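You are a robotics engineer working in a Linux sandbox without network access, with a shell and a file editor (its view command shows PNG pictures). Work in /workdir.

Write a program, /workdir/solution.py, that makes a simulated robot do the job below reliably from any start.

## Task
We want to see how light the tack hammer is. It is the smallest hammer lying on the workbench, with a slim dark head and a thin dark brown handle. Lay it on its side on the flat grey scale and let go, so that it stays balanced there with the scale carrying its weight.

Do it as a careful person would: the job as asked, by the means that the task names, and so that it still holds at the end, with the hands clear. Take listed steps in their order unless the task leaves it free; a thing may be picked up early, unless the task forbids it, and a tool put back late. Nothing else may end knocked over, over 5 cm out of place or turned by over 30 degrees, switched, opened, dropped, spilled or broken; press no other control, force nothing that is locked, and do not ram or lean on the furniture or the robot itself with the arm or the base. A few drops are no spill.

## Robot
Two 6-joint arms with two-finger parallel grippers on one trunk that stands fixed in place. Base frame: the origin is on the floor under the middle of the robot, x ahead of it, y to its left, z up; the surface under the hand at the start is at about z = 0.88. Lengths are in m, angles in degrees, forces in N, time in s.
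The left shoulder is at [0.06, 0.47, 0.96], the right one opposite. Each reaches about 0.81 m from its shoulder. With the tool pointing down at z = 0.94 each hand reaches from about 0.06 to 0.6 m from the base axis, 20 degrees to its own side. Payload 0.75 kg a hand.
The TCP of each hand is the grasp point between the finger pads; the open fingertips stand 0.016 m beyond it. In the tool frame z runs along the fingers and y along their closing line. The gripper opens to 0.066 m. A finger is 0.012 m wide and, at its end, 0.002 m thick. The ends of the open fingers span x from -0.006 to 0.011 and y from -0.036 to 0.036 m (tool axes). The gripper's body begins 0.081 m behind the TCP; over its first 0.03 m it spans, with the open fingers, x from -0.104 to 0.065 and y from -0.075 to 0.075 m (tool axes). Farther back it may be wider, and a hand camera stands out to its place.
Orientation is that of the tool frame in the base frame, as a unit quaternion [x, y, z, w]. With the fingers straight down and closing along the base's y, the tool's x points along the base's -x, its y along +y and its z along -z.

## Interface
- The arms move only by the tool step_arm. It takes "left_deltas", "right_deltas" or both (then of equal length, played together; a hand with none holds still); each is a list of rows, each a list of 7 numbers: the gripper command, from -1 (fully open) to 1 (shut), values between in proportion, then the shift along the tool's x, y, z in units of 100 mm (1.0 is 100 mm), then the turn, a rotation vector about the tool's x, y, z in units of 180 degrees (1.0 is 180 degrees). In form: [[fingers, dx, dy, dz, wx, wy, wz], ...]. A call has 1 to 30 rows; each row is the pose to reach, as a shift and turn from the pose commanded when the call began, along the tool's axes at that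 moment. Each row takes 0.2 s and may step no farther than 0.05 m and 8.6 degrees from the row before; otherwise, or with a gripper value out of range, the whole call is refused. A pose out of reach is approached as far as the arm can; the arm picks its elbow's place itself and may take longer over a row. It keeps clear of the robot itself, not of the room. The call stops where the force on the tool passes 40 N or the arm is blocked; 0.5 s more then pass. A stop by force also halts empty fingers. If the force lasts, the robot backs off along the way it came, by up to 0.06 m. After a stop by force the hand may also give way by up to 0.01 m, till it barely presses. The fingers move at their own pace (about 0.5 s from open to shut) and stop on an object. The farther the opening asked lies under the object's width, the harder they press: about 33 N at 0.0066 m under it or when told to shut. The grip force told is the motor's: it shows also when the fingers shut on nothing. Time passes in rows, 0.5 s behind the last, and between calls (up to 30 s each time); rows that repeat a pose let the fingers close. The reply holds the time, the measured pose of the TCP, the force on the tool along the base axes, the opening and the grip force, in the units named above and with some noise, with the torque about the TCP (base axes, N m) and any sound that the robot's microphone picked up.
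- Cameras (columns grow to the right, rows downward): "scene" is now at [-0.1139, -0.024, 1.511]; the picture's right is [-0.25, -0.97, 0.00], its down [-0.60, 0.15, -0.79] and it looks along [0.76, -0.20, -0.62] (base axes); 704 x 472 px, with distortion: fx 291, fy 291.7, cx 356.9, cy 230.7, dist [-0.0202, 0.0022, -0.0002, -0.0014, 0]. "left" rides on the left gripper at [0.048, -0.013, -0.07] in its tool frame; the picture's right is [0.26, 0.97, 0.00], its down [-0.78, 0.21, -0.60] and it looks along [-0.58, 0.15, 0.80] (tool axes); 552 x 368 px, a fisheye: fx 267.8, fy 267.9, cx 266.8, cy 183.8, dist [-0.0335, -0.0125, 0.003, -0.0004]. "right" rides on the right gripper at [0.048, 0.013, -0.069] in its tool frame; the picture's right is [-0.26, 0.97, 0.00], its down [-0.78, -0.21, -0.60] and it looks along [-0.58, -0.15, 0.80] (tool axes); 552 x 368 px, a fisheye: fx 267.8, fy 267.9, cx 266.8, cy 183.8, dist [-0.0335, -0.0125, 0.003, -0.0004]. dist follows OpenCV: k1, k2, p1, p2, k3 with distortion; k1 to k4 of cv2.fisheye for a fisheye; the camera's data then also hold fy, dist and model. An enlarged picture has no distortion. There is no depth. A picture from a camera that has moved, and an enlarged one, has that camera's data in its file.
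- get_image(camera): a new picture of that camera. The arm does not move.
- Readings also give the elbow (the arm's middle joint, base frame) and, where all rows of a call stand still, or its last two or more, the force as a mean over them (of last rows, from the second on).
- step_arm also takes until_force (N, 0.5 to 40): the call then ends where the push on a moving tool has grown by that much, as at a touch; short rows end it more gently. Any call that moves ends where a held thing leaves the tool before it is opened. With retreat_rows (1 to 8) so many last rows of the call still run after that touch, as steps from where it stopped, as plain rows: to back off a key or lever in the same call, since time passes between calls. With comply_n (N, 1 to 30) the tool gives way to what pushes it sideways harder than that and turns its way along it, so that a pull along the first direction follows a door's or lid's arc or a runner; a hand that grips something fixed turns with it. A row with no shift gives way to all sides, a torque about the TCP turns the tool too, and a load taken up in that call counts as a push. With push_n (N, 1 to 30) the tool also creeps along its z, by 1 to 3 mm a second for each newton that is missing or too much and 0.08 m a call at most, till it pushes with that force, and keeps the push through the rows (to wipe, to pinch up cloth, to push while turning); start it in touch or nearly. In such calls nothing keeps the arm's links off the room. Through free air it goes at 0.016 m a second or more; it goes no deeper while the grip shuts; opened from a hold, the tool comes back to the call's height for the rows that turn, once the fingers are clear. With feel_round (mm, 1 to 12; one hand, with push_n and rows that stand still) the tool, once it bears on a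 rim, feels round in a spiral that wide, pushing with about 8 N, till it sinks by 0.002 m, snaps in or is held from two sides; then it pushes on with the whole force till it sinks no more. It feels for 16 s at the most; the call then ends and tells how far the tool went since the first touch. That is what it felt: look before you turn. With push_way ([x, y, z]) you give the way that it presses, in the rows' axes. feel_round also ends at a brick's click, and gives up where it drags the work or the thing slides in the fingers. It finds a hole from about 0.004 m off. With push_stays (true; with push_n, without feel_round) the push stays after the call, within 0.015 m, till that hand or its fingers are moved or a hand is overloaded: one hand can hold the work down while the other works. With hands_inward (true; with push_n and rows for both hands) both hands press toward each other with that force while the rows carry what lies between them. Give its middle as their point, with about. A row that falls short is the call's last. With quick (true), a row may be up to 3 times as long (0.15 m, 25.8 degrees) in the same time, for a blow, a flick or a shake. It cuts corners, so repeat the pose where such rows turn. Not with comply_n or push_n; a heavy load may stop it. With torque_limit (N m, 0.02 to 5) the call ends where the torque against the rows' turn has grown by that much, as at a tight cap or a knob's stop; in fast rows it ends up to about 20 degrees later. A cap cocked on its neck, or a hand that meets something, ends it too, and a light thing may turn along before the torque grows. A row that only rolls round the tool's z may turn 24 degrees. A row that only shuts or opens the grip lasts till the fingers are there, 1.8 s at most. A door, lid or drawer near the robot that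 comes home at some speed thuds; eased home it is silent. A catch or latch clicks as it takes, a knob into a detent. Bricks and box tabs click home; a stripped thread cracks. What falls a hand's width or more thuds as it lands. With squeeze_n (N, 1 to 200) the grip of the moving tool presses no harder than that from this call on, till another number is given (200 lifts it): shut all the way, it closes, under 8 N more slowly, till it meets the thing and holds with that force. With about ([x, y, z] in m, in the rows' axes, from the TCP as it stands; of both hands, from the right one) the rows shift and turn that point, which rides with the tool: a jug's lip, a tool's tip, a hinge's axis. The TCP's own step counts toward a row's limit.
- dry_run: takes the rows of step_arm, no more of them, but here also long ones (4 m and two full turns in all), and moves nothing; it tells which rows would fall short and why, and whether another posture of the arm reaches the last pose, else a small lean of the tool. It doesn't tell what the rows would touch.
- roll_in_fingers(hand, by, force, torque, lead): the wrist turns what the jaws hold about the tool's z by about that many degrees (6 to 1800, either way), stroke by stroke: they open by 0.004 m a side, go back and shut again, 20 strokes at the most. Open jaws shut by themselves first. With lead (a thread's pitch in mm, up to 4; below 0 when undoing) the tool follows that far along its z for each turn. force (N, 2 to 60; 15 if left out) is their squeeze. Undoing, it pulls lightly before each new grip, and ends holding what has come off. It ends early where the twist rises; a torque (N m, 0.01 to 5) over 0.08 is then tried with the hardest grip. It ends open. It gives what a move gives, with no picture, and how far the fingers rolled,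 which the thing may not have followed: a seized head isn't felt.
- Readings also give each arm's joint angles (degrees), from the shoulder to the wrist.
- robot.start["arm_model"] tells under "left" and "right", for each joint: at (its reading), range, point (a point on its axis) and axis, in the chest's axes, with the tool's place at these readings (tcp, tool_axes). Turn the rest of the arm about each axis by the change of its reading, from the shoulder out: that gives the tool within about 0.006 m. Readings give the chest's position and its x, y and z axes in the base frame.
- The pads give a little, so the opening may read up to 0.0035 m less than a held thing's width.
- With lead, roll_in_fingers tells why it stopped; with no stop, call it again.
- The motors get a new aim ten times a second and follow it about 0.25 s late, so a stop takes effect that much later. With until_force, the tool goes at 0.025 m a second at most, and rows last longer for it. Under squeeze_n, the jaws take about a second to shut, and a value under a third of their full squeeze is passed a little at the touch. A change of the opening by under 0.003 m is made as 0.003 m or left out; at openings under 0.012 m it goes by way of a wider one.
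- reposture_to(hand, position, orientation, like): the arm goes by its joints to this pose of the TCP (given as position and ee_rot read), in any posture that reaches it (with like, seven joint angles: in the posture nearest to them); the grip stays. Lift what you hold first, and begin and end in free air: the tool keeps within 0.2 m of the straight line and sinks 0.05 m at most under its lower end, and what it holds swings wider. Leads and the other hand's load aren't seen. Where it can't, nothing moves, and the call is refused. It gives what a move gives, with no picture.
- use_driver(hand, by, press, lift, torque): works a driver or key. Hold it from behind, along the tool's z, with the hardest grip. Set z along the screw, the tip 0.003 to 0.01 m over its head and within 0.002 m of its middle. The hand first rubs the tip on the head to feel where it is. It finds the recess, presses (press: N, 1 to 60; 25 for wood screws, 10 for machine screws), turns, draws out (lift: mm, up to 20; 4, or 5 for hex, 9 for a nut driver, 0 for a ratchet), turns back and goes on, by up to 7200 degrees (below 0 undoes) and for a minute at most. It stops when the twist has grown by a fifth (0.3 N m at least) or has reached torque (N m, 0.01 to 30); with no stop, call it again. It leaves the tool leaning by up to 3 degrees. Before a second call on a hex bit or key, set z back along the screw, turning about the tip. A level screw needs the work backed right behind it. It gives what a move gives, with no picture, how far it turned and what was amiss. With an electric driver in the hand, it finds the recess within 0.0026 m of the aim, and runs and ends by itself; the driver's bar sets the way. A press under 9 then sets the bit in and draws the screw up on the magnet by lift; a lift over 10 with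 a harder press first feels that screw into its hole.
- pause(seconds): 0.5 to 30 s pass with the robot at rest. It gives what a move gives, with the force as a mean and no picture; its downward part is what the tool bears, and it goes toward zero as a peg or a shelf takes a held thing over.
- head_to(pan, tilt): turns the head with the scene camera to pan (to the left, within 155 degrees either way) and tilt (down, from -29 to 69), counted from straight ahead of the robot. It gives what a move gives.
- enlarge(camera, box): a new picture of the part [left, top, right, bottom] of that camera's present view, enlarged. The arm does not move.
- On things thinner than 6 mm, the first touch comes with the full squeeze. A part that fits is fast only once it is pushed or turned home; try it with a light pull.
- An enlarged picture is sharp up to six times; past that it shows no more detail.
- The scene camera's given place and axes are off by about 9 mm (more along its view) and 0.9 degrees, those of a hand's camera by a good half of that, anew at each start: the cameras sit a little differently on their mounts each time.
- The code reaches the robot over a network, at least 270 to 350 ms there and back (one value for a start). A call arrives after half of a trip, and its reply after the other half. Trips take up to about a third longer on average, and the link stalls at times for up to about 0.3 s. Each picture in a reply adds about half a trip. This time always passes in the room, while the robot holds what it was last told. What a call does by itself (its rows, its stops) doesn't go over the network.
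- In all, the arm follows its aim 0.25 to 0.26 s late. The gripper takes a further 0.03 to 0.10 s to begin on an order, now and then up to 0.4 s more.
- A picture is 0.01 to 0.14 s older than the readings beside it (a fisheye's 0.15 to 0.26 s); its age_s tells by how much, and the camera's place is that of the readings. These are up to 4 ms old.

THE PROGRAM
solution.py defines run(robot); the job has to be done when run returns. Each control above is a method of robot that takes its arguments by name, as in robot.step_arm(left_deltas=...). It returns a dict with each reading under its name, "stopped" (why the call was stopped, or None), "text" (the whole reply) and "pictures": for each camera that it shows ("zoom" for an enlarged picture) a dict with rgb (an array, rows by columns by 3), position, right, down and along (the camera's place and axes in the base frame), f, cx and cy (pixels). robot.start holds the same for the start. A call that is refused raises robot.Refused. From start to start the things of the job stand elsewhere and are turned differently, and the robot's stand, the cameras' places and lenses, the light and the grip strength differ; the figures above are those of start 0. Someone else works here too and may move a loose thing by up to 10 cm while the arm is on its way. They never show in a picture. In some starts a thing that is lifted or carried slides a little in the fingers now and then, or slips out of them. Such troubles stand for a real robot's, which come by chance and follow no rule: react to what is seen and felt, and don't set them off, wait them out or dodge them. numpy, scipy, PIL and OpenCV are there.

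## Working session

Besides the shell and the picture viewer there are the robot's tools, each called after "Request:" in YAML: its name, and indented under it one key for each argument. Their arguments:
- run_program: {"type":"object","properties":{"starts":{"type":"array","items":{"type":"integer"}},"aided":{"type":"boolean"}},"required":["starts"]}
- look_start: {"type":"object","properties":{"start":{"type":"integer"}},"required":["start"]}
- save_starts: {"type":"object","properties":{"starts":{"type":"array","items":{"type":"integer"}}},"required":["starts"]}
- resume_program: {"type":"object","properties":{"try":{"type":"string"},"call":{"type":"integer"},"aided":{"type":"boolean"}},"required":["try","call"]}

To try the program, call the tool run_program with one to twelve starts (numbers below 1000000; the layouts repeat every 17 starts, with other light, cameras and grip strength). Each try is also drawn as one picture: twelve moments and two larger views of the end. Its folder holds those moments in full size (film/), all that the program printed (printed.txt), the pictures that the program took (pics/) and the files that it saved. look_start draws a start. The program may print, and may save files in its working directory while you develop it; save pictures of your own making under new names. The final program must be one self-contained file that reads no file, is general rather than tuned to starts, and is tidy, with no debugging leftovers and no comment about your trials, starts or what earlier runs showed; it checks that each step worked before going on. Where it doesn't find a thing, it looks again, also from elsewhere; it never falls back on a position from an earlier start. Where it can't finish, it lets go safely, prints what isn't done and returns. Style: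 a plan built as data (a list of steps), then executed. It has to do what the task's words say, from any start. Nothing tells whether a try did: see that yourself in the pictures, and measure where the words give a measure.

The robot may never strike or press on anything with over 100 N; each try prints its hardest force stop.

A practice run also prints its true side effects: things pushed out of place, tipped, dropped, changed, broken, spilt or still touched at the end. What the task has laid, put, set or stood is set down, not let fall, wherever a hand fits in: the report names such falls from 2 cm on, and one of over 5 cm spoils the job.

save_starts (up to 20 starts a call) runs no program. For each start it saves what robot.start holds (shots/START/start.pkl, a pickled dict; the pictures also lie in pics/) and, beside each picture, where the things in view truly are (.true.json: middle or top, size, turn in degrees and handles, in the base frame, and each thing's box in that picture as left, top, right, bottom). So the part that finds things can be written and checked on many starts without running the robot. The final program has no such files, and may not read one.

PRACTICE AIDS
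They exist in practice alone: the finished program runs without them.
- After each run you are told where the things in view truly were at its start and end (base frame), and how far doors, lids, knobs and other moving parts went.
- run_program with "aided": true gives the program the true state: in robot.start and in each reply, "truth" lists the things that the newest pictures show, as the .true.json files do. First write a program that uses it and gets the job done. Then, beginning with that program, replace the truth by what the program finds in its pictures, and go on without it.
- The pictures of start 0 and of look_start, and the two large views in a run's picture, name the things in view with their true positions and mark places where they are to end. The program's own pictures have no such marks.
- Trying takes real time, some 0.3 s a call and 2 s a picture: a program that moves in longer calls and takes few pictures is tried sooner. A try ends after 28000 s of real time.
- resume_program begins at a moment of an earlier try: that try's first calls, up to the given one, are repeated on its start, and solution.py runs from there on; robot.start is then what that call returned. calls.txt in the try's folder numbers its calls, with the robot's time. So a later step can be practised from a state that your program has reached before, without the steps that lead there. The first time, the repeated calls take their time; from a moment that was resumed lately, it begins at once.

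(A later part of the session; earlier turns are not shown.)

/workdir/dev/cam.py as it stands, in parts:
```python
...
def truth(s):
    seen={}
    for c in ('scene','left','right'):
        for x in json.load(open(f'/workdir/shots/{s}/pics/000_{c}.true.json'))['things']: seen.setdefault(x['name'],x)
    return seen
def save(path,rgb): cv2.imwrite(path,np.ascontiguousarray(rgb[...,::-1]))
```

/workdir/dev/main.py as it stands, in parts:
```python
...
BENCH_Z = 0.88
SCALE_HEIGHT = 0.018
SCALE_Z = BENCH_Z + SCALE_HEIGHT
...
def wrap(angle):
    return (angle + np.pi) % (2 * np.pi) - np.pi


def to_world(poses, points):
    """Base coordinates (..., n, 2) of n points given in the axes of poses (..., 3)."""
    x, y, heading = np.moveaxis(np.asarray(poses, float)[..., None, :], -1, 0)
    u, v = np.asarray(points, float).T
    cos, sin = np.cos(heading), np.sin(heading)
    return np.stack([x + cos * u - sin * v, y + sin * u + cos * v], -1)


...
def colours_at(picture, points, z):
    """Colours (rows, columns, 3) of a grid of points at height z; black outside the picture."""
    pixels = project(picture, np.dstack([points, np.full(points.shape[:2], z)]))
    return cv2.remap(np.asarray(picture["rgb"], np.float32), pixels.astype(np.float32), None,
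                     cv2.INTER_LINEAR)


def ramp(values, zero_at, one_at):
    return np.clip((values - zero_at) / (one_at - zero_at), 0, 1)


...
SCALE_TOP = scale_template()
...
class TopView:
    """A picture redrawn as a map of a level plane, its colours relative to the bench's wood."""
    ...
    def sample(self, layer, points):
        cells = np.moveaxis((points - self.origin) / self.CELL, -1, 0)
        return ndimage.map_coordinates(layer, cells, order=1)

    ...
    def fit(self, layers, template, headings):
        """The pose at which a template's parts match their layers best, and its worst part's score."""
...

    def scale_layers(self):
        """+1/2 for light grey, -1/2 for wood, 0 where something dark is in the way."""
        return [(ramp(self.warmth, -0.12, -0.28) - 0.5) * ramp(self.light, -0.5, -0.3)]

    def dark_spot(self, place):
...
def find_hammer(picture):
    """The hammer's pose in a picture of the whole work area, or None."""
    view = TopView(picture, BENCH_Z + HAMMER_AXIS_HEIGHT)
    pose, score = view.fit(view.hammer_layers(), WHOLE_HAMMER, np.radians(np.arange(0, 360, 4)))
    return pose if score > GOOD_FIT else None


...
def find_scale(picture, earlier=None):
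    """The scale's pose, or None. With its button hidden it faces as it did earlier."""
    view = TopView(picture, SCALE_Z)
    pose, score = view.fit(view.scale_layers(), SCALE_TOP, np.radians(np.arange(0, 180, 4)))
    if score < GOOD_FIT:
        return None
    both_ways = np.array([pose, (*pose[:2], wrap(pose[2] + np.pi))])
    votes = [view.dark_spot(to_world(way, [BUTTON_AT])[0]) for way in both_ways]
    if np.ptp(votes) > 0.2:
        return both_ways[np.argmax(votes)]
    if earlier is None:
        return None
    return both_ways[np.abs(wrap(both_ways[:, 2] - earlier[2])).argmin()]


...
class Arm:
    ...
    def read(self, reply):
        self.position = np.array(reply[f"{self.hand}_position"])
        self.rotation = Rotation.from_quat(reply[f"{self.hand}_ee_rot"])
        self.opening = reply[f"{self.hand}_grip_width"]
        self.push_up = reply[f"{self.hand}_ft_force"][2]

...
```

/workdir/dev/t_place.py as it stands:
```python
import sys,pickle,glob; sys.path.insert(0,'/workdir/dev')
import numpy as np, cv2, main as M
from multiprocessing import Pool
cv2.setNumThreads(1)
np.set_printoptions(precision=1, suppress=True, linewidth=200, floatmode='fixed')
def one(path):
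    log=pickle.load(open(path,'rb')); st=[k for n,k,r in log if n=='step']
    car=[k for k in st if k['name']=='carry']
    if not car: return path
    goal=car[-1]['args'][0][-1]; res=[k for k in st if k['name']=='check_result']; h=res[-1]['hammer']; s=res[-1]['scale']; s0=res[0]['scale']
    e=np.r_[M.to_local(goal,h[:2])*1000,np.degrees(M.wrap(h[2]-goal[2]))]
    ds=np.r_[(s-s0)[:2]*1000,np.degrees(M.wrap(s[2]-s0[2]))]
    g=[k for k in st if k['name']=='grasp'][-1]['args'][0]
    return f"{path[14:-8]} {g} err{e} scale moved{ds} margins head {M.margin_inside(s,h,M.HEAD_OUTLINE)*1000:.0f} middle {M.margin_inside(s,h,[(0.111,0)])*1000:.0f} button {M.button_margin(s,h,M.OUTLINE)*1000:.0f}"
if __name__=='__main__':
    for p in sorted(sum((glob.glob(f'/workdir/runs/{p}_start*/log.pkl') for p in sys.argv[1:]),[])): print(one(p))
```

Request:
run_program:
  starts: [108,112,107,200,201,202,203,204,205]

```text
start 108: the program ran to its end; ended at 199 s after 161 calls; force stops 0; side effects: none; picture: runs/006_start108/film.png
truly, at the start (base frame, m): tack hammer middle [0.542, 0.123, 0.89], turned -90.0 degrees; bench scale middle [0.466, -0.066, 0.889], turned -82.0 degrees; bench scale tare button middle [0.389, -0.133, 0.899], slid to -0.0 (shut 0.0, open 0.002); measuring tool drawer middle [0.479, 0.19, 0.746], slid to 0.0 (shut 0.0, open 0.36); finishing tool drawer middle [0.479, -0.31, 0.746], slid to 0.0 (shut 0.0, open 0.36)
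truly, at the end (base frame, m): tack hammer middle [0.53, -0.033, 0.907], turned -59.0 degrees; bench scale middle [0.466, -0.066, 0.889], turned -82.0 degrees; oil dish middle [0.395, -0.515, 0.894], turned -90.0 degrees; sanding block middle [0.305, -0.61, 0.895], turned -78.0 degrees; steel bench block middle [0.485, -0.63, 0.892], turned -84.0 degrees; bench scale tare button middle [0.389, -0.133, 0.899], slid to -0.0 (shut 0.0, open 0.002); vice jaw middle [0.235, -0.8, 0.949], slid to 0.0 (shut 0.0, open 0.08); finishing tool drawer middle [0.479, -0.31, 0.746], slid to 0.0 (shut 0.0, open 0.36); vice screw bar middle [0.16, -0.8, 0.926], turned to 0.0 degrees (shut 0.0, open 200.0); tack tray middle [0.56, 0.7, 0.891], turned -90.0 degrees; measuring tool drawer middle [0.479, 0.19, 0.746], slid to 0.0 (shut 0.0, open 0.36)
truly, parts that move: bench scale tare button slides from 0 (shut) to 2 (open) mm: -0 at the start, -0 to -0 on the way, -0 at the end; measuring tool drawer slides from 0 (shut) to 360 (open) mm: 0 at the start, 0 to 0 on the way, 0 at the end; finishing tool drawer slides from 0 (shut) to 360 (open) mm: 0 at the start, 0 to 0 on the way, 0 at the end; vice jaw slides from 0 (shut) to 80 (open) mm: 0 at the start, 0 to 0 on the way, 0 at the end; vice screw bar turns from 0 (shut) to 200 (open) degrees: 0 at the start, 0 to 0 on the way, 0 at the end
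done: the tack hammer lies on the scale

start 112: the program ran to its end; ended at 178 s after 148 calls; force stops 0; side effects: none; picture: runs/006_start112/film.png
truly, at the start (base frame, m): tack hammer middle [0.592, 0.073, 0.89], turned -90.0 degrees; bench scale middle [0.421, -0.206, 0.889], turned 5.0 degrees; tack tray middle [0.61, 0.65, 0.891], turned -90.0 degrees; bench scale tare button middle [0.484, -0.287, 0.899], slid to -0.0 (shut 0.0, open 0.002); gripping tool drawer middle [0.529, 0.64, 0.746], slid to 0.0 (shut 0.0, open 0.36); dowel middle [0.724, 0.663, 0.889], turned 89.0 degrees; dowel middle [0.724, 0.609, 0.889], turned 99.0 degrees; dowel tray middle [0.73, 0.65, 0.891], turned -90.0 degrees; dowel middle [0.736, 0.69, 0.889], turned 84.0 degrees; dowel middle [0.736, 0.636, 0.889], turned 94.0 degrees
truly, at the end (base frame, m): tack hammer middle [0.477, -0.196, 0.907], turned -82.0 degrees; bench scale middle [0.421, -0.206, 0.889], turned 5.0 degrees; oil dish middle [0.445, -0.565, 0.894], turned -90.0 degrees; bench scale tare button middle [0.484, -0.287, 0.899], slid to -0.0 (shut 0.0, open 0.002); sanding block middle [0.355, -0.66, 0.895], turned -78.0 degrees; steel bench block middle [0.535, -0.68, 0.892], turned -84.0 degrees; finishing tool drawer middle [0.529, -0.36, 0.746], slid to 0.0 (shut 0.0, open 0.36); vice jaw middle [0.285, -0.85, 0.949], slid to 0.0 (shut 0.0, open 0.08); tack tray middle [0.61, 0.65, 0.891], turned -90.0 degrees
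truly, parts that move: bench scale tare button slides from 0 (shut) to 2 (open) mm: -0 at the start, -0 to -0 on the way, -0 at the end; gripping tool drawer slides from 0 (shut) to 360 (open) mm: 0 at the start, 0 to 0 on the way, 0 at the end; finishing tool drawer slides from 0 (shut) to 360 (open) mm: 0 at the start, 0 to 0 on the way, 0 at the end; vice jaw slides from 0 (shut) to 80 (open) mm: 0 at the start, 0 to 0 on the way, 0 at the end; measuring tool drawer slides from 0 (shut) to 360 (open) mm: 0 at the start, 0 to 0 on the way, 0 at the end
done: the tack hammer lies on the scale

start 107: the program ran to its end; ended at 102 s after 79 calls; force stops 0; side effects: none; picture: runs/006_start107/film.png
truly, at the start (base frame, m): tack hammer middle [0.542, 0.173, 0.89], turned -90.0 degrees; bench scale middle [0.34, -0.147, 0.889], turned 170.0 degrees; bench scale tare button middle [0.301, -0.053, 0.899], slid to -0.0 (shut 0.0, open 0.002); tack tray middle [0.56, 0.75, 0.891], turned -90.0 degrees; gripping tool drawer middle [0.479, 0.74, 0.746], slid to 0.0 (shut 0.0, open 0.36); oil dish middle [0.395, -0.465, 0.894], turned -90.0 degrees; finishing tool drawer middle [0.479, -0.26, 0.746], slid to 0.0 (shut 0.0, open 0.36); dowel middle [0.674, 0.709, 0.889], turned 99.0 degrees; dowel middle [0.674, 0.763, 0.889], turned 89.0 degrees; dowel tray middle [0.68, 0.75, 0.891], turned -90.0 degrees; dowel middle [0.686, 0.736, 0.889], turned 94.0 degrees; dowel middle [0.686, 0.79, 0.889], turned 84.0 degrees; sanding block middle [0.305, -0.56, 0.895], turned -78.0 degrees
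truly, at the end (base frame, m): tack hammer middle [0.355, -0.215, 0.907], turned -163.0 degrees; bench scale middle [0.34, -0.147, 0.889], turned 170.0 degrees; oil dish middle [0.395, -0.465, 0.894], turned -90.0 degrees; sanding block middle [0.305, -0.56, 0.895], turned -78.0 degrees; steel bench block middle [0.485, -0.58, 0.892], turned -84.0 degrees; vice jaw middle [0.235, -0.75, 0.949], slid to 0.0 (shut 0.0, open 0.08); vice screw bar middle [0.16, -0.75, 0.926], turned to 0.0 degrees (shut 0.0, open 200.0); bench scale tare button middle [0.301, -0.053, 0.899], slid to -0.0 (shut 0.0, open 0.002); finishing tool drawer middle [0.479, -0.26, 0.746], slid to 0.0 (shut 0.0, open 0.36); measuring tool drawer middle [0.479, 0.24, 0.746], slid to 0.0 (shut 0.0, open 0.36); pine block middle [0.56, -0.73, 0.924], turned -94.0 degrees
truly, parts that move: bench scale tare button slides from 0 (shut) to 2 (open) mm: -0 at the start, -0 to -0 on the way, -0 at the end; gripping tool drawer slides from 0 (shut) to 360 (open) mm: 0 at the start, 0 to 0 on the way, 0 at the end; finishing tool drawer slides from 0 (shut) to 360 (open) mm: 0 at the start, 0 to 0 on the way, 0 at the end; measuring tool drawer slides from 0 (shut) to 360 (open) mm: 0 at the start, 0 to 0 on the way, 0 at the end; vice jaw slides from 0 (shut) to 80 (open) mm: 0 at the start, 0 to 0 on the way, 0 at the end; vice screw bar turns from 0 (shut) to 200 (open) degrees: 0 at the start, 0 to 0 on the way, 0 at the end
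done: the tack hammer lies on the scale

start 200: the program ran to its end; ended at 104 s after 80 calls; force stops 0; side effects: none; picture: runs/006_start200/film.png
truly, at the start (base frame, m): tack hammer middle [0.542, 0.123, 0.89], turned -90.0 degrees; bench scale middle [0.441, -0.03, 0.889], turned -86.0 degrees; bench scale tare button middle [0.359, -0.091, 0.899], slid to -0.0 (shut 0.0, open 0.002); tack tray middle [0.56, 0.7, 0.891], turned -90.0 degrees; gripping tool drawer middle [0.479, 0.69, 0.746], slid to 0.0 (shut 0.0, open 0.36); dowel middle [0.674, 0.713, 0.889], turned 89.0 degrees; dowel middle [0.674, 0.659, 0.889], turned 99.0 degrees; dowel tray middle [0.68, 0.7, 0.891], turned -90.0 degrees; dowel middle [0.686, 0.74, 0.889], turned 84.0 degrees; dowel middle [0.686, 0.686, 0.889], turned 94.0 degrees; finishing tool drawer middle [0.479, -0.31, 0.746], slid to 0.0 (shut 0.0, open 0.36); measuring tool drawer middle [0.479, 0.19, 0.746], slid to 0.0 (shut 0.0, open 0.36)
truly, at the end (base frame, m): tack hammer middle [0.44, -0.09, 0.907], turned -174.0 degrees; bench scale middle [0.441, -0.03, 0.889], turned -86.0 degrees; oil dish middle [0.395, -0.515, 0.894], turned -90.0 degrees; sanding block middle [0.305, -0.61, 0.895], turned -78.0 degrees; steel bench block middle [0.485, -0.63, 0.892], turned -84.0 degrees; bench scale tare button middle [0.359, -0.091, 0.899], slid to -0.0 (shut 0.0, open 0.002); vice jaw middle [0.235, -0.8, 0.949], slid to 0.0 (shut 0.0, open 0.08); finishing tool drawer middle [0.479, -0.31, 0.746], slid to 0.0 (shut 0.0, open 0.36); vice screw bar middle [0.16, -0.8, 0.926], turned to 0.0 degrees (shut 0.0, open 200.0); tack tray middle [0.56, 0.7, 0.891], turned -90.0 degrees
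truly, parts that move: bench scale tare button slides from 0 (shut) to 2 (open) mm: -0 at the start, -0 to -0 on the way, -0 at the end; gripping tool drawer slides from 0 (shut) to 360 (open) mm: 0 at the start, 0 to 0 on the way, 0 at the end; finishing tool drawer slides from 0 (shut) to 360 (open) mm: 0 at the start, 0 to 0 on the way, 0 at the end; measuring tool drawer slides from 0 (shut) to 360 (open) mm: 0 at the start, 0 to 0 on the way, 0 at the end; vice jaw slides from 0 (shut) to 80 (open) mm: 0 at the start, 0 to 0 on the way, 0 at the end; vice screw bar turns from 0 (shut) to 200 (open) degrees: 0 at the start, 0 to 0 on the way, 0 at the end
done: the tack hammer lies on the scale

start 201: the program ran to its end; ended at 88 s after 71 calls; force stops 0; side effects: none; picture: runs/006_start201/film.png
truly, at the start (base frame, m): tack hammer middle [0.542, 0.173, 0.89], turned -90.0 degrees; bench scale middle [0.416, -0.029, 0.889], turned 1.0 degrees; bench scale tare button middle [0.473, -0.114, 0.899], slid to -0.0 (shut 0.0, open 0.002); measuring tool drawer middle [0.479, 0.24, 0.746], slid to 0.0 (shut 0.0, open 0.36); started spike middle [0.77, 0.16, 0.991], turned -90.0 degrees; half-driven nail middle [0.77, 0.32, 0.97], turned -90.0 degrees; finishing tool drawer middle [0.479, -0.26, 0.746], slid to 0.0 (shut 0.0, open 0.36); started dowel middle [0.77, 0.045, 0.977], turned -90.0 degrees; oil dish middle [0.395, -0.465, 0.894], turned -90.0 degrees
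truly, at the end (base frame, m): tack hammer middle [0.469, -0.057, 0.907], turned -114.0 degrees; bench scale middle [0.416, -0.029, 0.889], turned 1.0 degrees; oil dish middle [0.395, -0.465, 0.894], turned -90.0 degrees; sanding block middle [0.305, -0.56, 0.895], turned -78.0 degrees; steel bench block middle [0.485, -0.58, 0.892], turned -84.0 degrees; vice jaw middle [0.235, -0.75, 0.949], slid to 0.0 (shut 0.0, open 0.08); vice screw bar middle [0.16, -0.75, 0.926], turned to 0.0 degrees (shut 0.0, open 200.0); bench scale tare button middle [0.473, -0.114, 0.899], slid to -0.0 (shut 0.0, open 0.002); finishing tool drawer middle [0.479, -0.26, 0.746], slid to 0.0 (shut 0.0, open 0.36); measuring tool drawer middle [0.479, 0.24, 0.746], slid to 0.0 (shut 0.0, open 0.36); pine block middle [0.56, -0.73, 0.924], turned -94.0 degrees
truly, parts that move: bench scale tare button slides from 0 (shut) to 2 (open) mm: -0 at the start, -0 to -0 on the way, -0 at the end; measuring tool drawer slides from 0 (shut) to 360 (open) mm: 0 at the start, 0 to 0 on the way, 0 at the end; finishing tool drawer slides from 0 (shut) to 360 (open) mm: 0 at the start, 0 to 0 on the way, 0 at the end; vice jaw slides from 0 (shut) to 80 (open) mm: 0 at the start, 0 to 0 on the way, 0 at the end; vice screw bar turns from 0 (shut) to 200 (open) degrees: 0 at the start, 0 to 0 on the way, 0 at the end
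the scale has moved
done: the tack hammer lies on the scale

start 202: the program ran to its end; ended at 93 s after 72 calls; force stops 0; side effects: none; picture: runs/006_start202/film.png
truly, at the start (base frame, m): tack hammer middle [0.592, 0.123, 0.89], turned -90.0 degrees; bench scale middle [0.38, -0.077, 0.889], turned -142.0 degrees; bench scale tare button middle [0.284, -0.043, 0.899], slid to -0.0 (shut 0.0, open 0.002); tack tray middle [0.61, 0.7, 0.891], turned -90.0 degrees; gripping tool drawer middle [0.529, 0.69, 0.746], slid to 0.0 (shut 0.0, open 0.36); finishing tool drawer middle [0.529, -0.31, 0.746], slid to 0.0 (shut 0.0, open 0.36); oil dish middle [0.445, -0.515, 0.894], turned -90.0 degrees; dowel middle [0.724, 0.713, 0.889], turned 89.0 degrees
truly, at the end (base frame, m): tack hammer middle [0.451, -0.118, 0.907], turned -128.0 degrees; bench scale middle [0.38, -0.078, 0.889], turned -142.0 degrees; oil dish middle [0.445, -0.515, 0.894], turned -90.0 degrees; sanding block middle [0.355, -0.61, 0.895], turned -78.0 degrees; steel bench block middle [0.535, -0.63, 0.892], turned -84.0 degrees; vice jaw middle [0.285, -0.8, 0.949], slid to 0.0 (shut 0.0, open 0.08); vice screw bar middle [0.21, -0.8, 0.926], turned to 0.0 degrees (shut 0.0, open 200.0); bench scale tare button middle [0.284, -0.044, 0.899], slid to -0.0 (shut 0.0, open 0.002); finishing tool drawer middle [0.529, -0.31, 0.746], slid to 0.0 (shut 0.0, open 0.36)
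truly, parts that move: bench scale tare button slides from 0 (shut) to 2 (open) mm: -0 at the start, -0 to -0 on the way, -0 at the end; gripping tool drawer slides from 0 (shut) to 360 (open) mm: 0 at the start, 0 to 0 on the way, 0 at the end; finishing tool drawer slides from 0 (shut) to 360 (open) mm: 0 at the start, 0 to 0 on the way, 0 at the end; vice jaw slides from 0 (shut) to 80 (open) mm: 0 at the start, 0 to 0 on the way, 0 at the end; vice screw bar turns from 0 (shut) to 200 (open) degrees: 0 at the start, 0 to 0 on the way, 0 at the end; measuring tool drawer slides from 0 (shut) to 360 (open) mm: 0 at the start, 0 to 0 on the way, 0 at the end
done: the tack hammer lies on the scale

start 203: the program ran to its end; ended at 182 s after 145 calls; force stops 0; side effects: none; picture: runs/006_start203/film.png
truly, at the start (base frame, m): tack hammer middle [0.542, 0.173, 0.89], turned -90.0 degrees; bench scale middle [0.307, -0.179, 0.889], turned -175.0 degrees; bench scale tare button middle [0.244, -0.099, 0.899], slid to -0.0 (shut 0.0, open 0.002); tack tray middle [0.56, 0.75, 0.891], turned -90.0 degrees; gripping tool drawer middle [0.479, 0.74, 0.746], slid to 0.0 (shut 0.0, open 0.36); oil dish middle [0.395, -0.465, 0.894], turned -90.0 degrees; finishing tool drawer middle [0.479, -0.26, 0.746], slid to 0.0 (shut 0.0, open 0.36); dowel middle [0.674, 0.709, 0.889], turned 99.0 degrees; dowel middle [0.674, 0.763, 0.889], turned 89.0 degrees; dowel tray middle [0.68, 0.75, 0.891], turned -90.0 degrees; dowel middle [0.686, 0.736, 0.889], turned 94.0 degrees; dowel middle [0.686, 0.79, 0.889], turned 84.0 degrees; sanding block middle [0.305, -0.56, 0.895], turned -78.0 degrees
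truly, at the end (base frame, m): tack hammer middle [0.335, -0.12, 0.907], turned -29.0 degrees; bench scale middle [0.307, -0.179, 0.889], turned -175.0 degrees; oil dish middle [0.395, -0.465, 0.894], turned -90.0 degrees; sanding block middle [0.305, -0.56, 0.895], turned -78.0 degrees; steel bench block middle [0.485, -0.58, 0.892], turned -84.0 degrees; vice jaw middle [0.235, -0.75, 0.949], slid to 0.0 (shut 0.0, open 0.08); bench scale tare button middle [0.244, -0.099, 0.899], slid to -0.0 (shut 0.0, open 0.002); vice screw bar middle [0.16, -0.75, 0.926], turned to 0.0 degrees (shut 0.0, open 200.0); finishing tool drawer middle [0.479, -0.26, 0.746], slid to 0.0 (shut 0.0, open 0.36); measuring tool drawer middle [0.479, 0.24, 0.746], slid to 0.0 (shut 0.0, open 0.36); pine block middle [0.56, -0.73, 0.924], turned -94.0 degrees
truly, parts that move: bench scale tare button slides from 0 (shut) to 2 (open) mm: -0 at the start, -0 to -0 on the way, -0 at the end; gripping tool drawer slides from 0 (shut) to 360 (open) mm: 0 at the start, 0 to 0 on the way, 0 at the end; finishing tool drawer slides from 0 (shut) to 360 (open) mm: 0 at the start, 0 to 0 on the way, 0 at the end; measuring tool drawer slides from 0 (shut) to 360 (open) mm: 0 at the start, 0 to 0 on the way, 0 at the end; vice jaw slides from 0 (shut) to 80 (open) mm: 0 at the start, 0 to 0 on the way, 0 at the end; vice screw bar turns from 0 (shut) to 200 (open) degrees: 0 at the start, 0 to 0 on the way, 0 at the end
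done: the tack hammer lies on the scale

start 204: the program ran to its end; ended at 193 s after 160 calls; force stops 0; side effects: none; picture: runs/006_start204/film.png
truly, at the start (base frame, m): tack hammer middle [0.592, 0.173, 0.89], turned -90.0 degrees; bench scale middle [0.386, -0.181, 0.889], turned 173.0 degrees; bench scale tare button middle [0.341, -0.089, 0.899], slid to -0.0 (shut 0.0, open 0.002); tack tray middle [0.61, 0.75, 0.891], turned -90.0 degrees; gripping tool drawer middle [0.529, 0.74, 0.746], slid to 0.0 (shut 0.0, open 0.36); dowel middle [0.724, 0.709, 0.889], turned 99.0 degrees; dowel middle [0.724, 0.763, 0.889], turned 89.0 degrees; dowel tray middle [0.73, 0.75, 0.891], turned -90.0 degrees; dowel middle [0.736, 0.736, 0.889], turned 94.0 degrees; dowel middle [0.736, 0.79, 0.889], turned 84.0 degrees
truly, at the end (base frame, m): tack hammer middle [0.42, -0.152, 0.908], turned -36.0 degrees; bench scale middle [0.386, -0.181, 0.889], turned 173.0 degrees; sanding block middle [0.355, -0.56, 0.895], turned -78.0 degrees; oil dish middle [0.445, -0.465, 0.894], turned -90.0 degrees; vice jaw middle [0.285, -0.75, 0.949], slid to 0.0 (shut 0.0, open 0.08); steel bench block middle [0.535, -0.58, 0.892], turned -84.0 degrees; vice screw bar middle [0.21, -0.75, 0.926], turned to 0.0 degrees (shut 0.0, open 200.0); bench scale tare button middle [0.341, -0.089, 0.899], slid to -0.0 (shut 0.0, open 0.002); finishing tool drawer middle [0.529, -0.26, 0.746], slid to 0.0 (shut 0.0, open 0.36)
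truly, parts that move: bench scale tare button slides from 0 (shut) to 2 (open) mm: -0 at the start, -0 to -0 on the way, -0 at the end; gripping tool drawer slides from 0 (shut) to 360 (open) mm: 0 at the start, 0 to 0 on the way, 0 at the end; vice jaw slides from 0 (shut) to 80 (open) mm: 0 at the start, 0 to 0 on the way, 0 at the end; vice screw bar turns from 0 (shut) to 200 (open) degrees: 0 at the start, 0 to 0 on the way, 0 at the end; finishing tool drawer slides from 0 (shut) to 360 (open) mm: 0 at the start, 0 to 0 on the way, 0 at the end; measuring tool drawer slides from 0 (shut) to 360 (open) mm: 0 at the start, 0 to 0 on the way, 0 at the end
done: the tack hammer lies on the scale

start 205: the program ran to its end; ended at 107 s after 79 calls; force stops 0; side effects: none; picture: runs/006_start205/film.png
truly, at the start (base frame, m): tack hammer middle [0.542, 0.123, 0.89], turned -90.0 degrees; bench scale middle [0.396, -0.073, 0.889], turned 80.0 degrees; tack tray middle [0.56, 0.7, 0.891], turned -90.0 degrees; bench scale tare button middle [0.49, -0.034, 0.899], slid to -0.0 (shut 0.0, open 0.002); gripping tool drawer middle [0.479, 0.69, 0.746], slid to 0.0 (shut 0.0, open 0.36); dowel middle [0.674, 0.713, 0.889], turned 89.0 degrees; dowel middle [0.674, 0.659, 0.889], turned 99.0 degrees; dowel tray middle [0.68, 0.7, 0.891], turned -90.0 degrees; dowel middle [0.686, 0.74, 0.889], turned 84.0 degrees; dowel middle [0.686, 0.686, 0.889], turned 94.0 degrees
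truly, at the end (base frame, m): tack hammer middle [0.436, -0.108, 0.908], turned -128.0 degrees; bench scale middle [0.396, -0.073, 0.889], turned 80.0 degrees; oil dish middle [0.395, -0.515, 0.894], turned -90.0 degrees; sanding block middle [0.305, -0.61, 0.895], turned -78.0 degrees; steel bench block middle [0.485, -0.63, 0.892], turned -84.0 degrees; vice jaw middle [0.235, -0.8, 0.949], slid to 0.0 (shut 0.0, open 0.08); finishing tool drawer middle [0.479, -0.31, 0.746], slid to 0.0 (shut 0.0, open 0.36); vice screw bar middle [0.16, -0.8, 0.926], turned to 0.0 degrees (shut 0.0, open 200.0); tack tray middle [0.56, 0.7, 0.891], turned -90.0 degrees
truly, parts that move: bench scale tare button slides from 0 (shut) to 2 (open) mm: -0 at the start, -0 to -0 on the way, -0 at the end; gripping tool drawer slides from 0 (shut) to 360 (open) mm: 0 at the start, 0 to 0 on the way, 0 at the end; finishing tool drawer slides from 0 (shut) to 360 (open) mm: 0 at the start, 0 to 0 on the way, 0 at the end; vice jaw slides from 0 (shut) to 80 (open) mm: 0 at the start, 0 to 0 on the way, 0 at the end; vice screw bar turns from 0 (shut) to 200 (open) degrees: 0 at the start, 0 to 0 on the way, 0 at the end; measuring tool drawer slides from 0 (shut) to 360 (open) mm: 0 at the start, 0 to 0 on the way, 0 at the end
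done: the tack hammer lies on the scale
```

```bash
cd /workdir && cat > dev/t_chk.py <<'EOF'
import sys,glob,time,pickle; sys.path.insert(0,'/workdir/dev')
import numpy as np, cv2, main as M
from cam import save
np.set_printoptions(precision=1, suppress=True, linewidth=200, floatmode='fixed')
def cases(prefixes):
    for path in sorted(sum((glob.glob(f'/workdir/runs/{p}*/log.pkl') for p in prefixes),[])):
        log=pickle.load(open(path,'rb')); first=None; step=None
        for n,k,r in log:
            if n=='step': step=k['name']
            if n=='enlarge':
                z=r['pictures']['zoom']
                if first is None: first=M.find_scale(z)
                elif step=='check_scale': yield path[14:-8],z,first
if __name__=='__main__':
    ims=[]
    for name,z,first in cases(sys.argv[1:]):
        v=M.TopView(z,M.SCALE_Z); L=v.scale_layers(); p,s=v.fit(L,M.SCALE_TOP,np.radians(np.arange(0,180,4)))
        s0=M.SCALE_TOP[1][0]@v.sample(L[0],M.to_world(first,M.SCALE_TOP[0]))
        d=np.r_[(p-first)[:2]*1000,np.degrees(M.wrap(2*(p[2]-first[2]))/2)]
        print(name,d,f'{s:.2f} at old {s0:.2f}')
        if np.abs(d).max()>3.5 or s<0.55:
            im=np.ascontiguousarray(M.colours_at(z,v.points,M.SCALE_Z).astype(np.uint8)); lay=np.ascontiguousarray(np.dstack([((L[0]+0.5)*255).astype(np.uint8)]*3))
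            for i in (im,lay):
                for q,c in ((first,(0,255,0)),(p,(255,0,0))):
                    cs=(M.to_world(q,[(-.11,-.085),(.11,-.085),(.11,.085),(-.11,.085)])-v.origin)/v.CELL
                    cv2.polylines(i,[cs[:,::-1].round().astype(np.int32)],True,c,1)
            ims.append(np.vstack([im[::-1,::-1][80:],lay[::-1,::-1][80:]]))
    if ims: save('/tmp/a.png',np.vstack([np.hstack((ims[i:i+4]+[ims[0]*0]*3)[:4]) for i in range(0,min(len(ims),8),4)]))
EOF
python dev/t_chk.py 004 005 006
```

```text
004_start100 [-3.3 -2.3  0.9] 0.59 at old 0.57
004_start101 [-0.0  0.1  0.0] 0.89 at old 0.89
004_start101 [ 1.9 -0.5  0.7] 0.62 at old 0.61
004_start103 [-0.2  1.5  0.9] 0.68 at old 0.68
004_start104 [-4.3 -0.7  0.6] 0.67 at old 0.66
004_start105 [ 0.0  0.1 -0.0] 0.94 at old 0.94
004_start105 [-1.7  0.7 -0.8] 0.69 at old 0.69
005_start102 [ 0.0 -0.0  0.0] 0.95 at old 0.95
005_start102 [-1.6  0.0 -0.8] 0.73 at old 0.72
005_start106 [0.0 0.2 0.1] 0.92 at old 0.92
005_start106 [ 0.5 -0.8 -0.2] 0.63 at old 0.63
005_start107 [-1.6 -0.2  0.7] 0.70 at old 0.69
005_start108 [-6.2 -0.3  0.6] 0.68 at old 0.65
005_start108 [-7.6 -0.4 -0.5] 0.76 at old 0.73
005_start109 [-3.2 -0.8 -0.1] 0.71 at old 0.70
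005_start110 [-2.5 -0.0  0.6] 0.75 at old 0.74
005_start111 [-1.2  0.5  0.3] 0.61 at old 0.61
005_start112 [-0.3 -0.2  0.0] 0.88 at old 0.88
005_start112 [-2.9  0.8 -1.8] 0.74 at old 0.73
005_start113 [ 0.3  0.0 -0.2] 0.85 at old 0.85
005_start113 [-1.6 -0.9 -0.6] 0.71 at old 0.70
005_start114 [-0.2 -0.0 -0.1] 0.94 at old 0.94
005_start114 [-2.8  0.9 -0.8] 0.72 at old 0.71
005_start115 [-2.3  0.7  0.9] 0.69 at old 0.68
005_start116 [-1.5  0.5  0.6] 0.64 at old 0.64
006_start107 [-1.1 -0.1  0.5] 0.72 at old 0.72
006_start108 [-0.2 -0.2 -0.4] 0.88 at old 0.88
006_start108 [-6.4 -0.3 -0.0] 0.66 at old 0.64
006_start112 [-0.3 -0.1  0.2] 0.87 at old 0.87
006_start112 [-2.5  0.4 -1.6] 0.70 at old 0.70
006_start200 [-0.6  1.4  0.6] 0.70 at old 0.70
006_start201 [-14.0  -1.0   0.5] 0.63 at old 0.53
006_start201 [-14.5  -3.5   1.0] 0.55 at old 0.44
006_start202 [-2.1 -0.8 -1.0] 0.69 at old 0.68
006_start203 [-0.2  0.1 -0.0] 0.92 at old 0.92
006_start203 [-1.1  0.2  0.6] 0.64 at old 0.64
006_start204 [-0.4 -0.8 -0.5] 0.86 at old 0.85
006_start204 [-5.3  1.6  0.9] 0.67 at old 0.64
006_start205 [-1.3  0.6 -0.2] 0.65 at old 0.65
```

View /tmp/a.png

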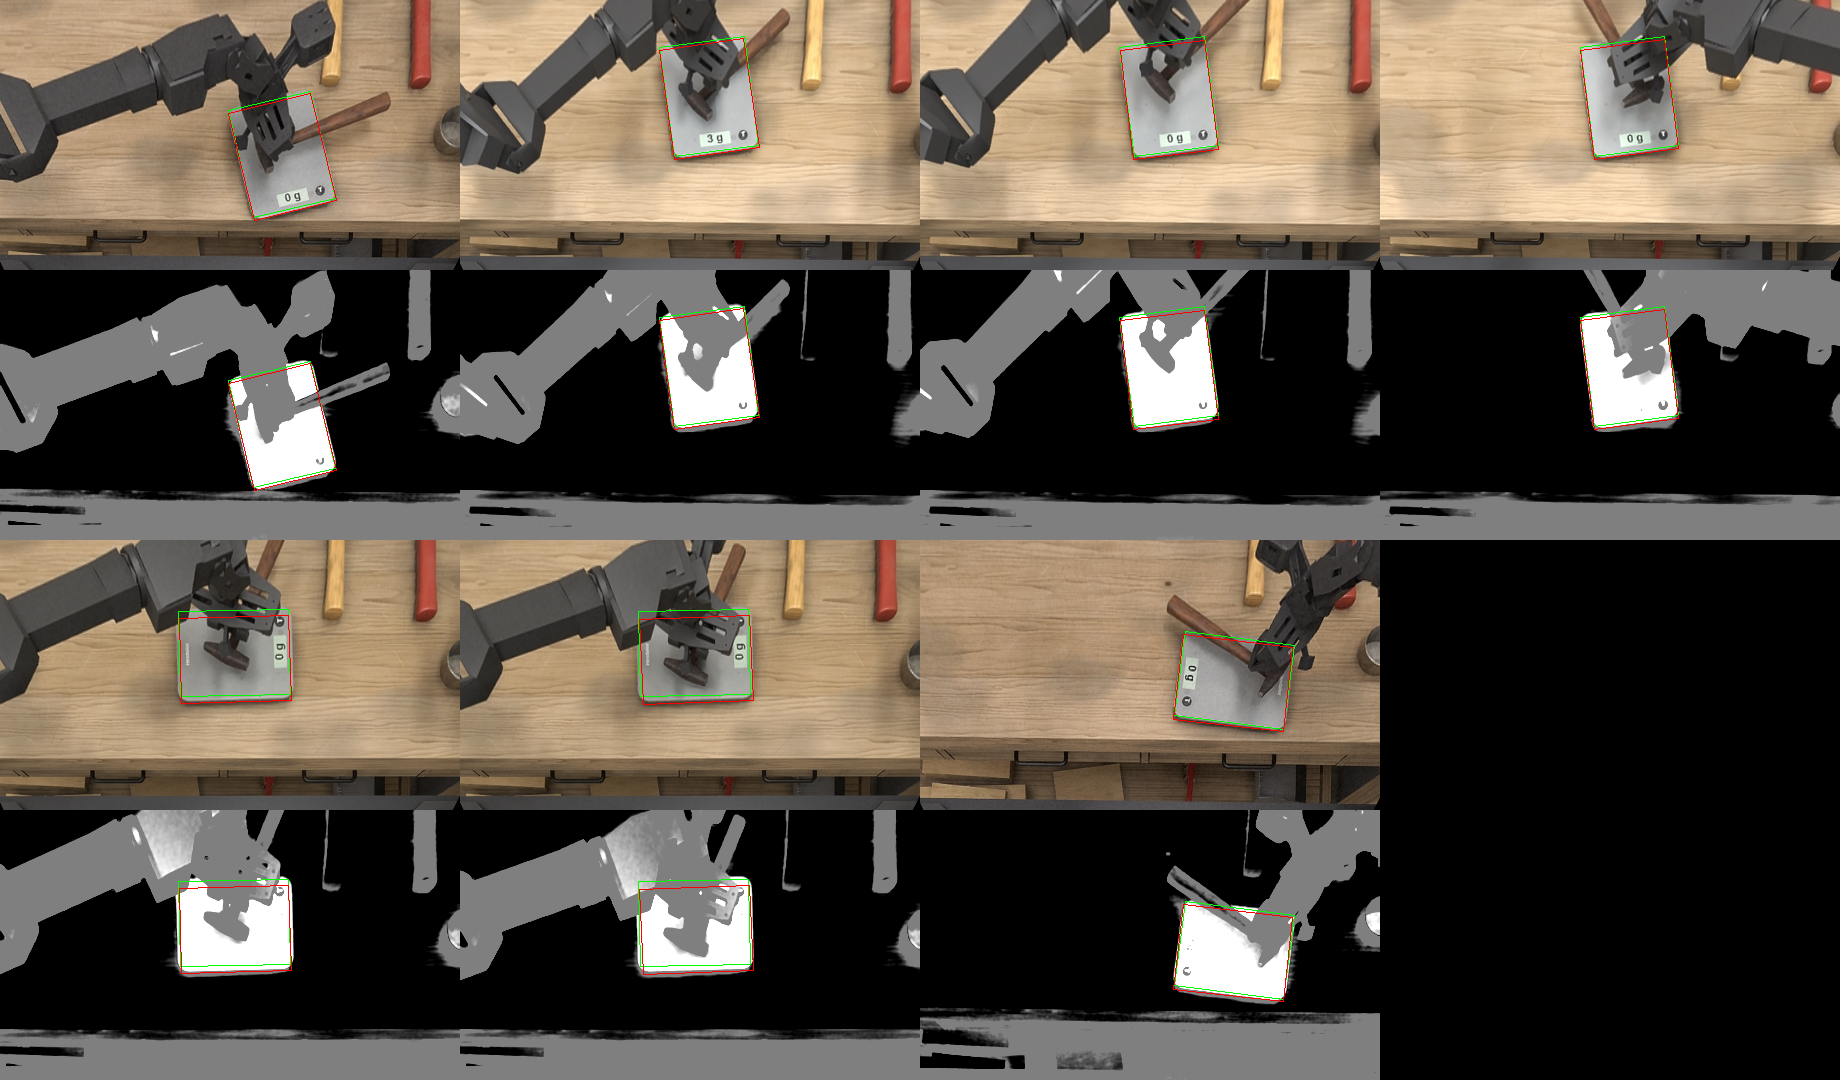

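```bash
cd /workdir && cat dev/cam.py | head -40; cat > dev/t_chk2.py <<'EOF'
import sys,glob,time,pickle,json; sys.path.insert(0,'/workdir/dev')
import numpy as np, cv2, main as M
from multiprocessing import Pool
cv2.setNumThreads(1)
np.set_printoptions(precision=1, suppress=True, linewidth=200, floatmode='fixed')
def tr(s):
    f=glob.glob(f'/workdir/shots/{s%17}/pics/*scene.true.json')[0]; j=json.load(open(f))
    j=j if isinstance(j,list) else j.get('things',j)
    g=lambda n:np.array([t for t in j if t['name']==n][0]['middle'][:2])
    return g('tack hammer'),g('bench scale')
def fit(z,foot):
    v=M.TopView(z,M.SCALE_Z); L=v.scale_layers()[0]
    if foot is not None: L=np.minimum(L,M.TopView(z,M.BENCH_Z+foot).scale_layers()[0])
    return v.fit([L],M.SCALE_TOP,np.radians(np.arange(0,180,4)))
FEET=(None,0.009,0.004,0.0)
def one(path):
    log=pickle.load(open(path,'rb')); step=None; first=None; out=[]; th,ts=tr(int(path.split('start')[1].split('/')[0]))
    for n,k,r in log:
        if n=='step': step=k['name']
        if n=='enlarge':
            z=r['pictures']['zoom']
            if first is None:
                first=[fit(z,f) for f in FEET]; h=M.find_hammer(z); hm=M.to_world(h,[(0.111,0)])[0]
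                e=[np.r_[((p[:2]-hm)-(ts-th))*1000,s*100] for p,s in first]
            elif step=='check_scale': out.append([np.r_[(p-q[0])[:2]*1000,s*100] for (p,s),q in zip([fit(z,f) for f in FEET],first)])
    return e,out
if __name__=='__main__':
    paths=sorted(sum((glob.glob(f'/workdir/runs/{p}*/log.pkl') for p in sys.argv[1:]),[]))
    with Pool(2) as p: R=p.map(one,paths)
    E=np.array([r[0] for r in R]); O=np.array(sum((r[1] for r in R),[]))
    for i,f in enumerate(FEET): print(f,'free mean',E[:,i].mean(0),'sd',E[:,i].std(0),'| hidden min',O[:,i].min(0),'max',O[:,i].max(0))
EOF
python dev/t_chk2.py 004 005 006
```

```text
import numpy as np, cv2, pickle, json
np.set_printoptions(precision=4, suppress=True, linewidth=160)
def project(pic, pts):
    c=(np.asarray(pts,float)-pic['position'])@np.array([pic['right'],pic['down'],pic['along']]).T
    x,y,z=c[...,0],c[...,1],c[...,2]
    k=pic.get('dist'); 
    if pic.get('model')=='fisheye':
        r=np.hypot(x,y)+1e-12; t=np.arctan2(r,z)
        s=t*(1+k[0]*t**2+k[1]*t**4+k[2]*t**6+k[3]*t**8)/r
        u,v=x*s,y*s
    else:
        u,v=x/z,y/z
        if k is not None:
            r2=u*u+v*v; s=1+k[0]*r2+k[1]*r2**2+k[4]*r2**3
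            u,v=u*s+2*k[2]*u*v+k[3]*(r2+2*u*u), v*s+k[2]*(r2+2*v*v)+2*k[3]*u*v
    return np.stack([pic['f']*u+pic['cx'],pic.get('fy',pic['f'])*v+pic['cy']],-1)
def ortho(pic,z,x0,x1,y0,y1,res):
    xs=np.arange(x1,x0,-res); ys=np.arange(y1,y0,-res)
    X,Y=np.meshgrid(xs,ys,indexing='ij')
    uv=project(pic,np.stack([X,Y,np.full_like(X,z)],-1)).astype(np.float32)
    return cv2.remap(pic['rgb'],uv[...,0],uv[...,1],cv2.INTER_CUBIC)
def start(s): return pickle.load(open(f'/workdir/shots/{s}/start.pkl','rb'))
def truth(s):
    seen={}
    for c in ('scene','left','right'):
        for x in json.load(open(f'/workdir/shots/{s}/pics/000_{c}.true.json'))['things']: seen.setdefault(x['name'],x)
    return seen
def save(path,rgb): cv2.imwrite(path,np.ascontiguousarray(rgb[...,::-1]))multiprocessing.pool.RemoteTraceback: 
"""
Traceback (most recent call last):
  File "/workdir/dev/t_chk2.py", line 17, in one
    log=pickle.load(open(path,'rb')); step=None; first=None; out=[]; th,ts=tr(int(path.split('start')[1].split('/')[0]))
                                                                           ~~^^^^^^^^^^^^^^^^^^^^^^^^^^^^^^^^^^^^^^^^^^^
  File "/workdir/dev/t_chk2.py", line 10, in tr
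    return g('tack hammer'),g('bench scale')
           ~^^^^^^^^^^^^^^^
  File "/workdir/dev/t_chk2.py", line 9, in <lambda>
    g=lambda n:np.array([t for t in j if t['name']==n][0]['middle'][:2])
                        ~~~~~~~~~~~~~~~~~~~~~~~~~~~~~~~~~^^^^^^^^^^
KeyError: 'middle'
"""

The above exception was the direct cause of the following exception:

Traceback (most recent call last):
  File "/workdir/dev/t_chk2.py", line 29, in <module>
    with Pool(2) as p: R=p.map(one,paths)
                         ~~~~~^^^^^^^^^^^
KeyError: 'middle'
```

```bash
cd /workdir && python - <<'EOF'
import sys; sys.path.insert(0,'dev')
from cam import truth
print(truth(0)['tack hammer'], truth(0)['bench scale'])
EOF
```

```text
{'name': 'tack hammer', 'centre': [0.592, 0.173, 0.89], 'size': [0.085, 0.02, 0.244], 'yaw': -90.0, 'tilt': 90, 'foot_top_z': [0.878, 0.902], 'box': [218, 236, 251, 294]} {'name': 'bench scale', 'centre': [0.386, -0.181, 0.889], 'size': [0.17, 0.22, 0.018], 'yaw': 173.0, 'tilt': 0, 'foot_top_z': [0.88, 0.898], 'box': [325, 266, 410, 321]}
```

```bash
cd /workdir && python - <<'EOF'
p='dev/t_chk2.py'; s=open(p).read()
a=s.index('def tr(s):'); b=s.index('def fit(')
s=s[:a]+'''from cam import truth
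def tr(s):
    t=truth(s%17); return np.array(t['tack hammer']['centre'][:2]),np.array(t['bench scale']['centre'][:2])
'''+s[b:]
s=s.replace("if __name__=='__main__':","if __name__=='__main__':\n    np.set_printoptions(precision=1)")
open(p,'w').write(s)
EOF
python dev/t_chk2.py 004 005 006
```

```text
None free mean [ 0.2  4.0 92.7] sd [4.1 5.9 4.2] | hidden min [-14.5  -3.5  54.9] max [ 1.9  1.6 95.4]
0.009 free mean [ 2.5  3.6 93.7] sd [4.1 5.8 3.5] | hidden min [-7.5 -3.9 54.3] max [ 3.5  1.5 96.7]
0.004 free mean [ 3.9  3.4 92.9] sd [4.2 5.8 3.9] | hidden min [-5.2 -4.0 54.5] max [ 4.5  1.6 96.6]
0.0 free mean [ 4.9  3.3 91.4] sd [4.2 5.8 4.5] | hidden min [-4.1 -3.9 54.3] max [ 5.6  1.8 95.7]
```

```bash
cd /workdir && python - <<'EOF'
p='dev/main.py'; s=open(p).read()
old='''    def scale_layers(self):
        """+1/2 for light grey, -1/2 for wood, 0 where something dark is in the way."""
        return [(ramp(self.warmth, -0.12, -0.28) - 0.5) * ramp(self.light, -0.5, -0.3)]
'''
new='''    def grey_layer(self):
        """+1/2 for light grey, -1/2 for wood, 0 where something dark is in the way."""
        return (ramp(self.warmth, -0.12, -0.28) - 0.5) * ramp(self.light, -0.5, -0.3)
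'''
assert old in s; s=s.replace(old,new)
old='''    view = TopView(picture, SCALE_Z)
    pose, score = view.fit(view.scale_layers(), SCALE_TOP, np.radians(np.arange(0, 180, 4)))
'''
new='''    view, low_view = TopView(picture, SCALE_Z), TopView(picture, BENCH_Z + SCALE_HEIGHT / 4)
    top_without_walls = np.minimum(view.grey_layer(), low_view.grey_layer())
    pose, score = view.fit([top_without_walls], SCALE_TOP, np.radians(np.arange(0, 180, 4)))
'''
assert old in s; s=s.replace(old,new)
open(p,'w').write(s)
EOF
python dev/t_touch.py 006; python dev/t_place.py 006
```

```text
006_start107 l sp 35 carry 44-57 F28 touch +4 rel+1 dz 3.3 1.8 4.7 0.7 -0.1 0.1 Fz 4 6 3 5 9 12 up 3 1 -2 -3 -4 shift 1.8
006_start108 l sp 62 carry 44-53 F26 touch -2 rel+1 dz 3.5 3.0 3.3 3.0 0.4 0.9 Fz 4 4 5 4 7 10 up 9 4 1 -3 -5 shift 0.5
006_start108 r sp123 carry 44-50 F28 touch -1 rel+2 dz 1.1 0.3 0.9 2.1 0.1 -0.0 Fz 6 7 6 9 10 12 up 10 5 1 -0 -1 -2 -4 -5 -5 -8 -9 shift 0.6
006_start112 l sp 53 carry 44-52 F33 touch +3 rel+3 dz 3.0 2.5 1.0 2.2 0.3 -0.2 Fz 5 7 7 5 10 11 up 8 5 2 -2 -2 -3 -4 -6 shift 1.2
006_start112 r sp194 carry 45-47 F25 touch +4 rel+1 dz 3.3 3.4 1.5 1.4 0.1 0.3 Fz 5 4 6 8 14 17 up 11 3 -2 -2 -4 -6 -7 shift 0.4
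006_start200 l sp 54 carry 44-54 F28 touch -1 rel+2 dz 3.0 1.5 1.0 1.5 0.5 0.1 Fz 3 6 7 8 9 13 up 8 4 0 -3 -3 -5 -5 shift 0.2
006_start201 l sp 54 carry 28-38 F30 touch +1 rel+2 dz 1.7 0.1 0.1 0.5 0.1 0.1 Fz 2 -0 2 4 7 7 up 1 -4 -5 -6 -8 shift 0.4
006_start202 l sp 37 carry 44-61 F28 touch -0 rel+2 dz 3.1 3.2 3.1 0.9 0.1 0.2 Fz 4 4 4 9 9 12 up 5 3 -2 -0 shift 2.1
006_start203 l sp 67 carry 43-58 F25 touch -0 rel+3 dz 0.5 4.1 3.3 2.8 0.2 -0.1 Fz 5 5 5 6 14 15 up 11 2 -0 -3 -6 -6 shift 0.2
006_start203 r sp275 carry 43-47 F30 touch +2 rel+2 dz 3.0 3.0 3.1 3.2 0.7 -0.1 Fz 6 6 6 5 13 14 up 3 -1 -2 -6 -7 -10 -12 shift 0.6
006_start204 l sp 58 carry 35-66 F24 touch +5 rel+1 dz 0.2 1.7 2.3 1.4 0.1 0.1 Fz 6 7 7 12 14 16 up 10 7 2 0 -2 -4 -5 shift 0.4
006_start204 r sp229 carry 45-48 F28 touch +0 rel+2 dz 2.5 2.7 2.5 2.6 0.3 -0.1 Fz 6 5 4 7 10 14 up 10 1 -2 -3 -7 -8 -10 -11 shift 0.8
006_start205 l sp 69 carry 44-53 F26 touch +5 rel+1 dz 1.2 2.4 1.9 1.8 0.1 0.2 Fz 7 6 7 8 10 12 up 9 6 1 0 -0 -3 -5 -5 -7 shift 0.6
006_start107 ('left', 0.04, 35, 0) err[ 0.6 -8.3 -0.5] scale moved[-0.2 -0.3 -0.2] margins head 20 middle 44 button 40
006_start108 ('right', 0.04, 35, 0) err[-7.6 -6.6  0.0] scale moved[-2.0 -0.3  0.4] margins head 18 middle 40 button 40
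006_start112 ('right', 0.04, 20, 0) err[-1.5 -3.9  0.1] scale moved[-0.5 -0.0 -0.0] margins head 19 middle 27 button 63
006_start200 ('left', 0.04, 30, 0) err[ 2.0 -0.6 -2.3] scale moved[-0.1  0.1  0.1] margins head 23 middle 24 button 58
006_start201 ('left', 0.04, 30, 0) err[  1.5 -11.5  -1.9] scale moved[-5.5  0.6 -1.2] margins head 8 middle 34 button 27
006_start202 ('left', 0.04, 30, 0) err[ 4.9 -6.9 -0.7] scale moved[-0.4 -0.5  0.3] margins head 38 middle 33 button 45
006_start203 ('right', 0.04, 25, 0) err[-0.3 12.1  1.0] scale moved[ 0.1 -0.1 -0.1] margins head 19 middle 48 button 71
006_start204 ('right', 0.04, 25, 0) err[-15.9  -5.2   1.5] scale moved[-1.2 -0.7  0.9] margins head 12 middle 49 button 85
006_start205 ('left', 0.04, 35, 0) err[-4.2  8.8 -1.5] scale moved[-0.3  0.0 -0.2] margins head 18 middle 56 button 70
```

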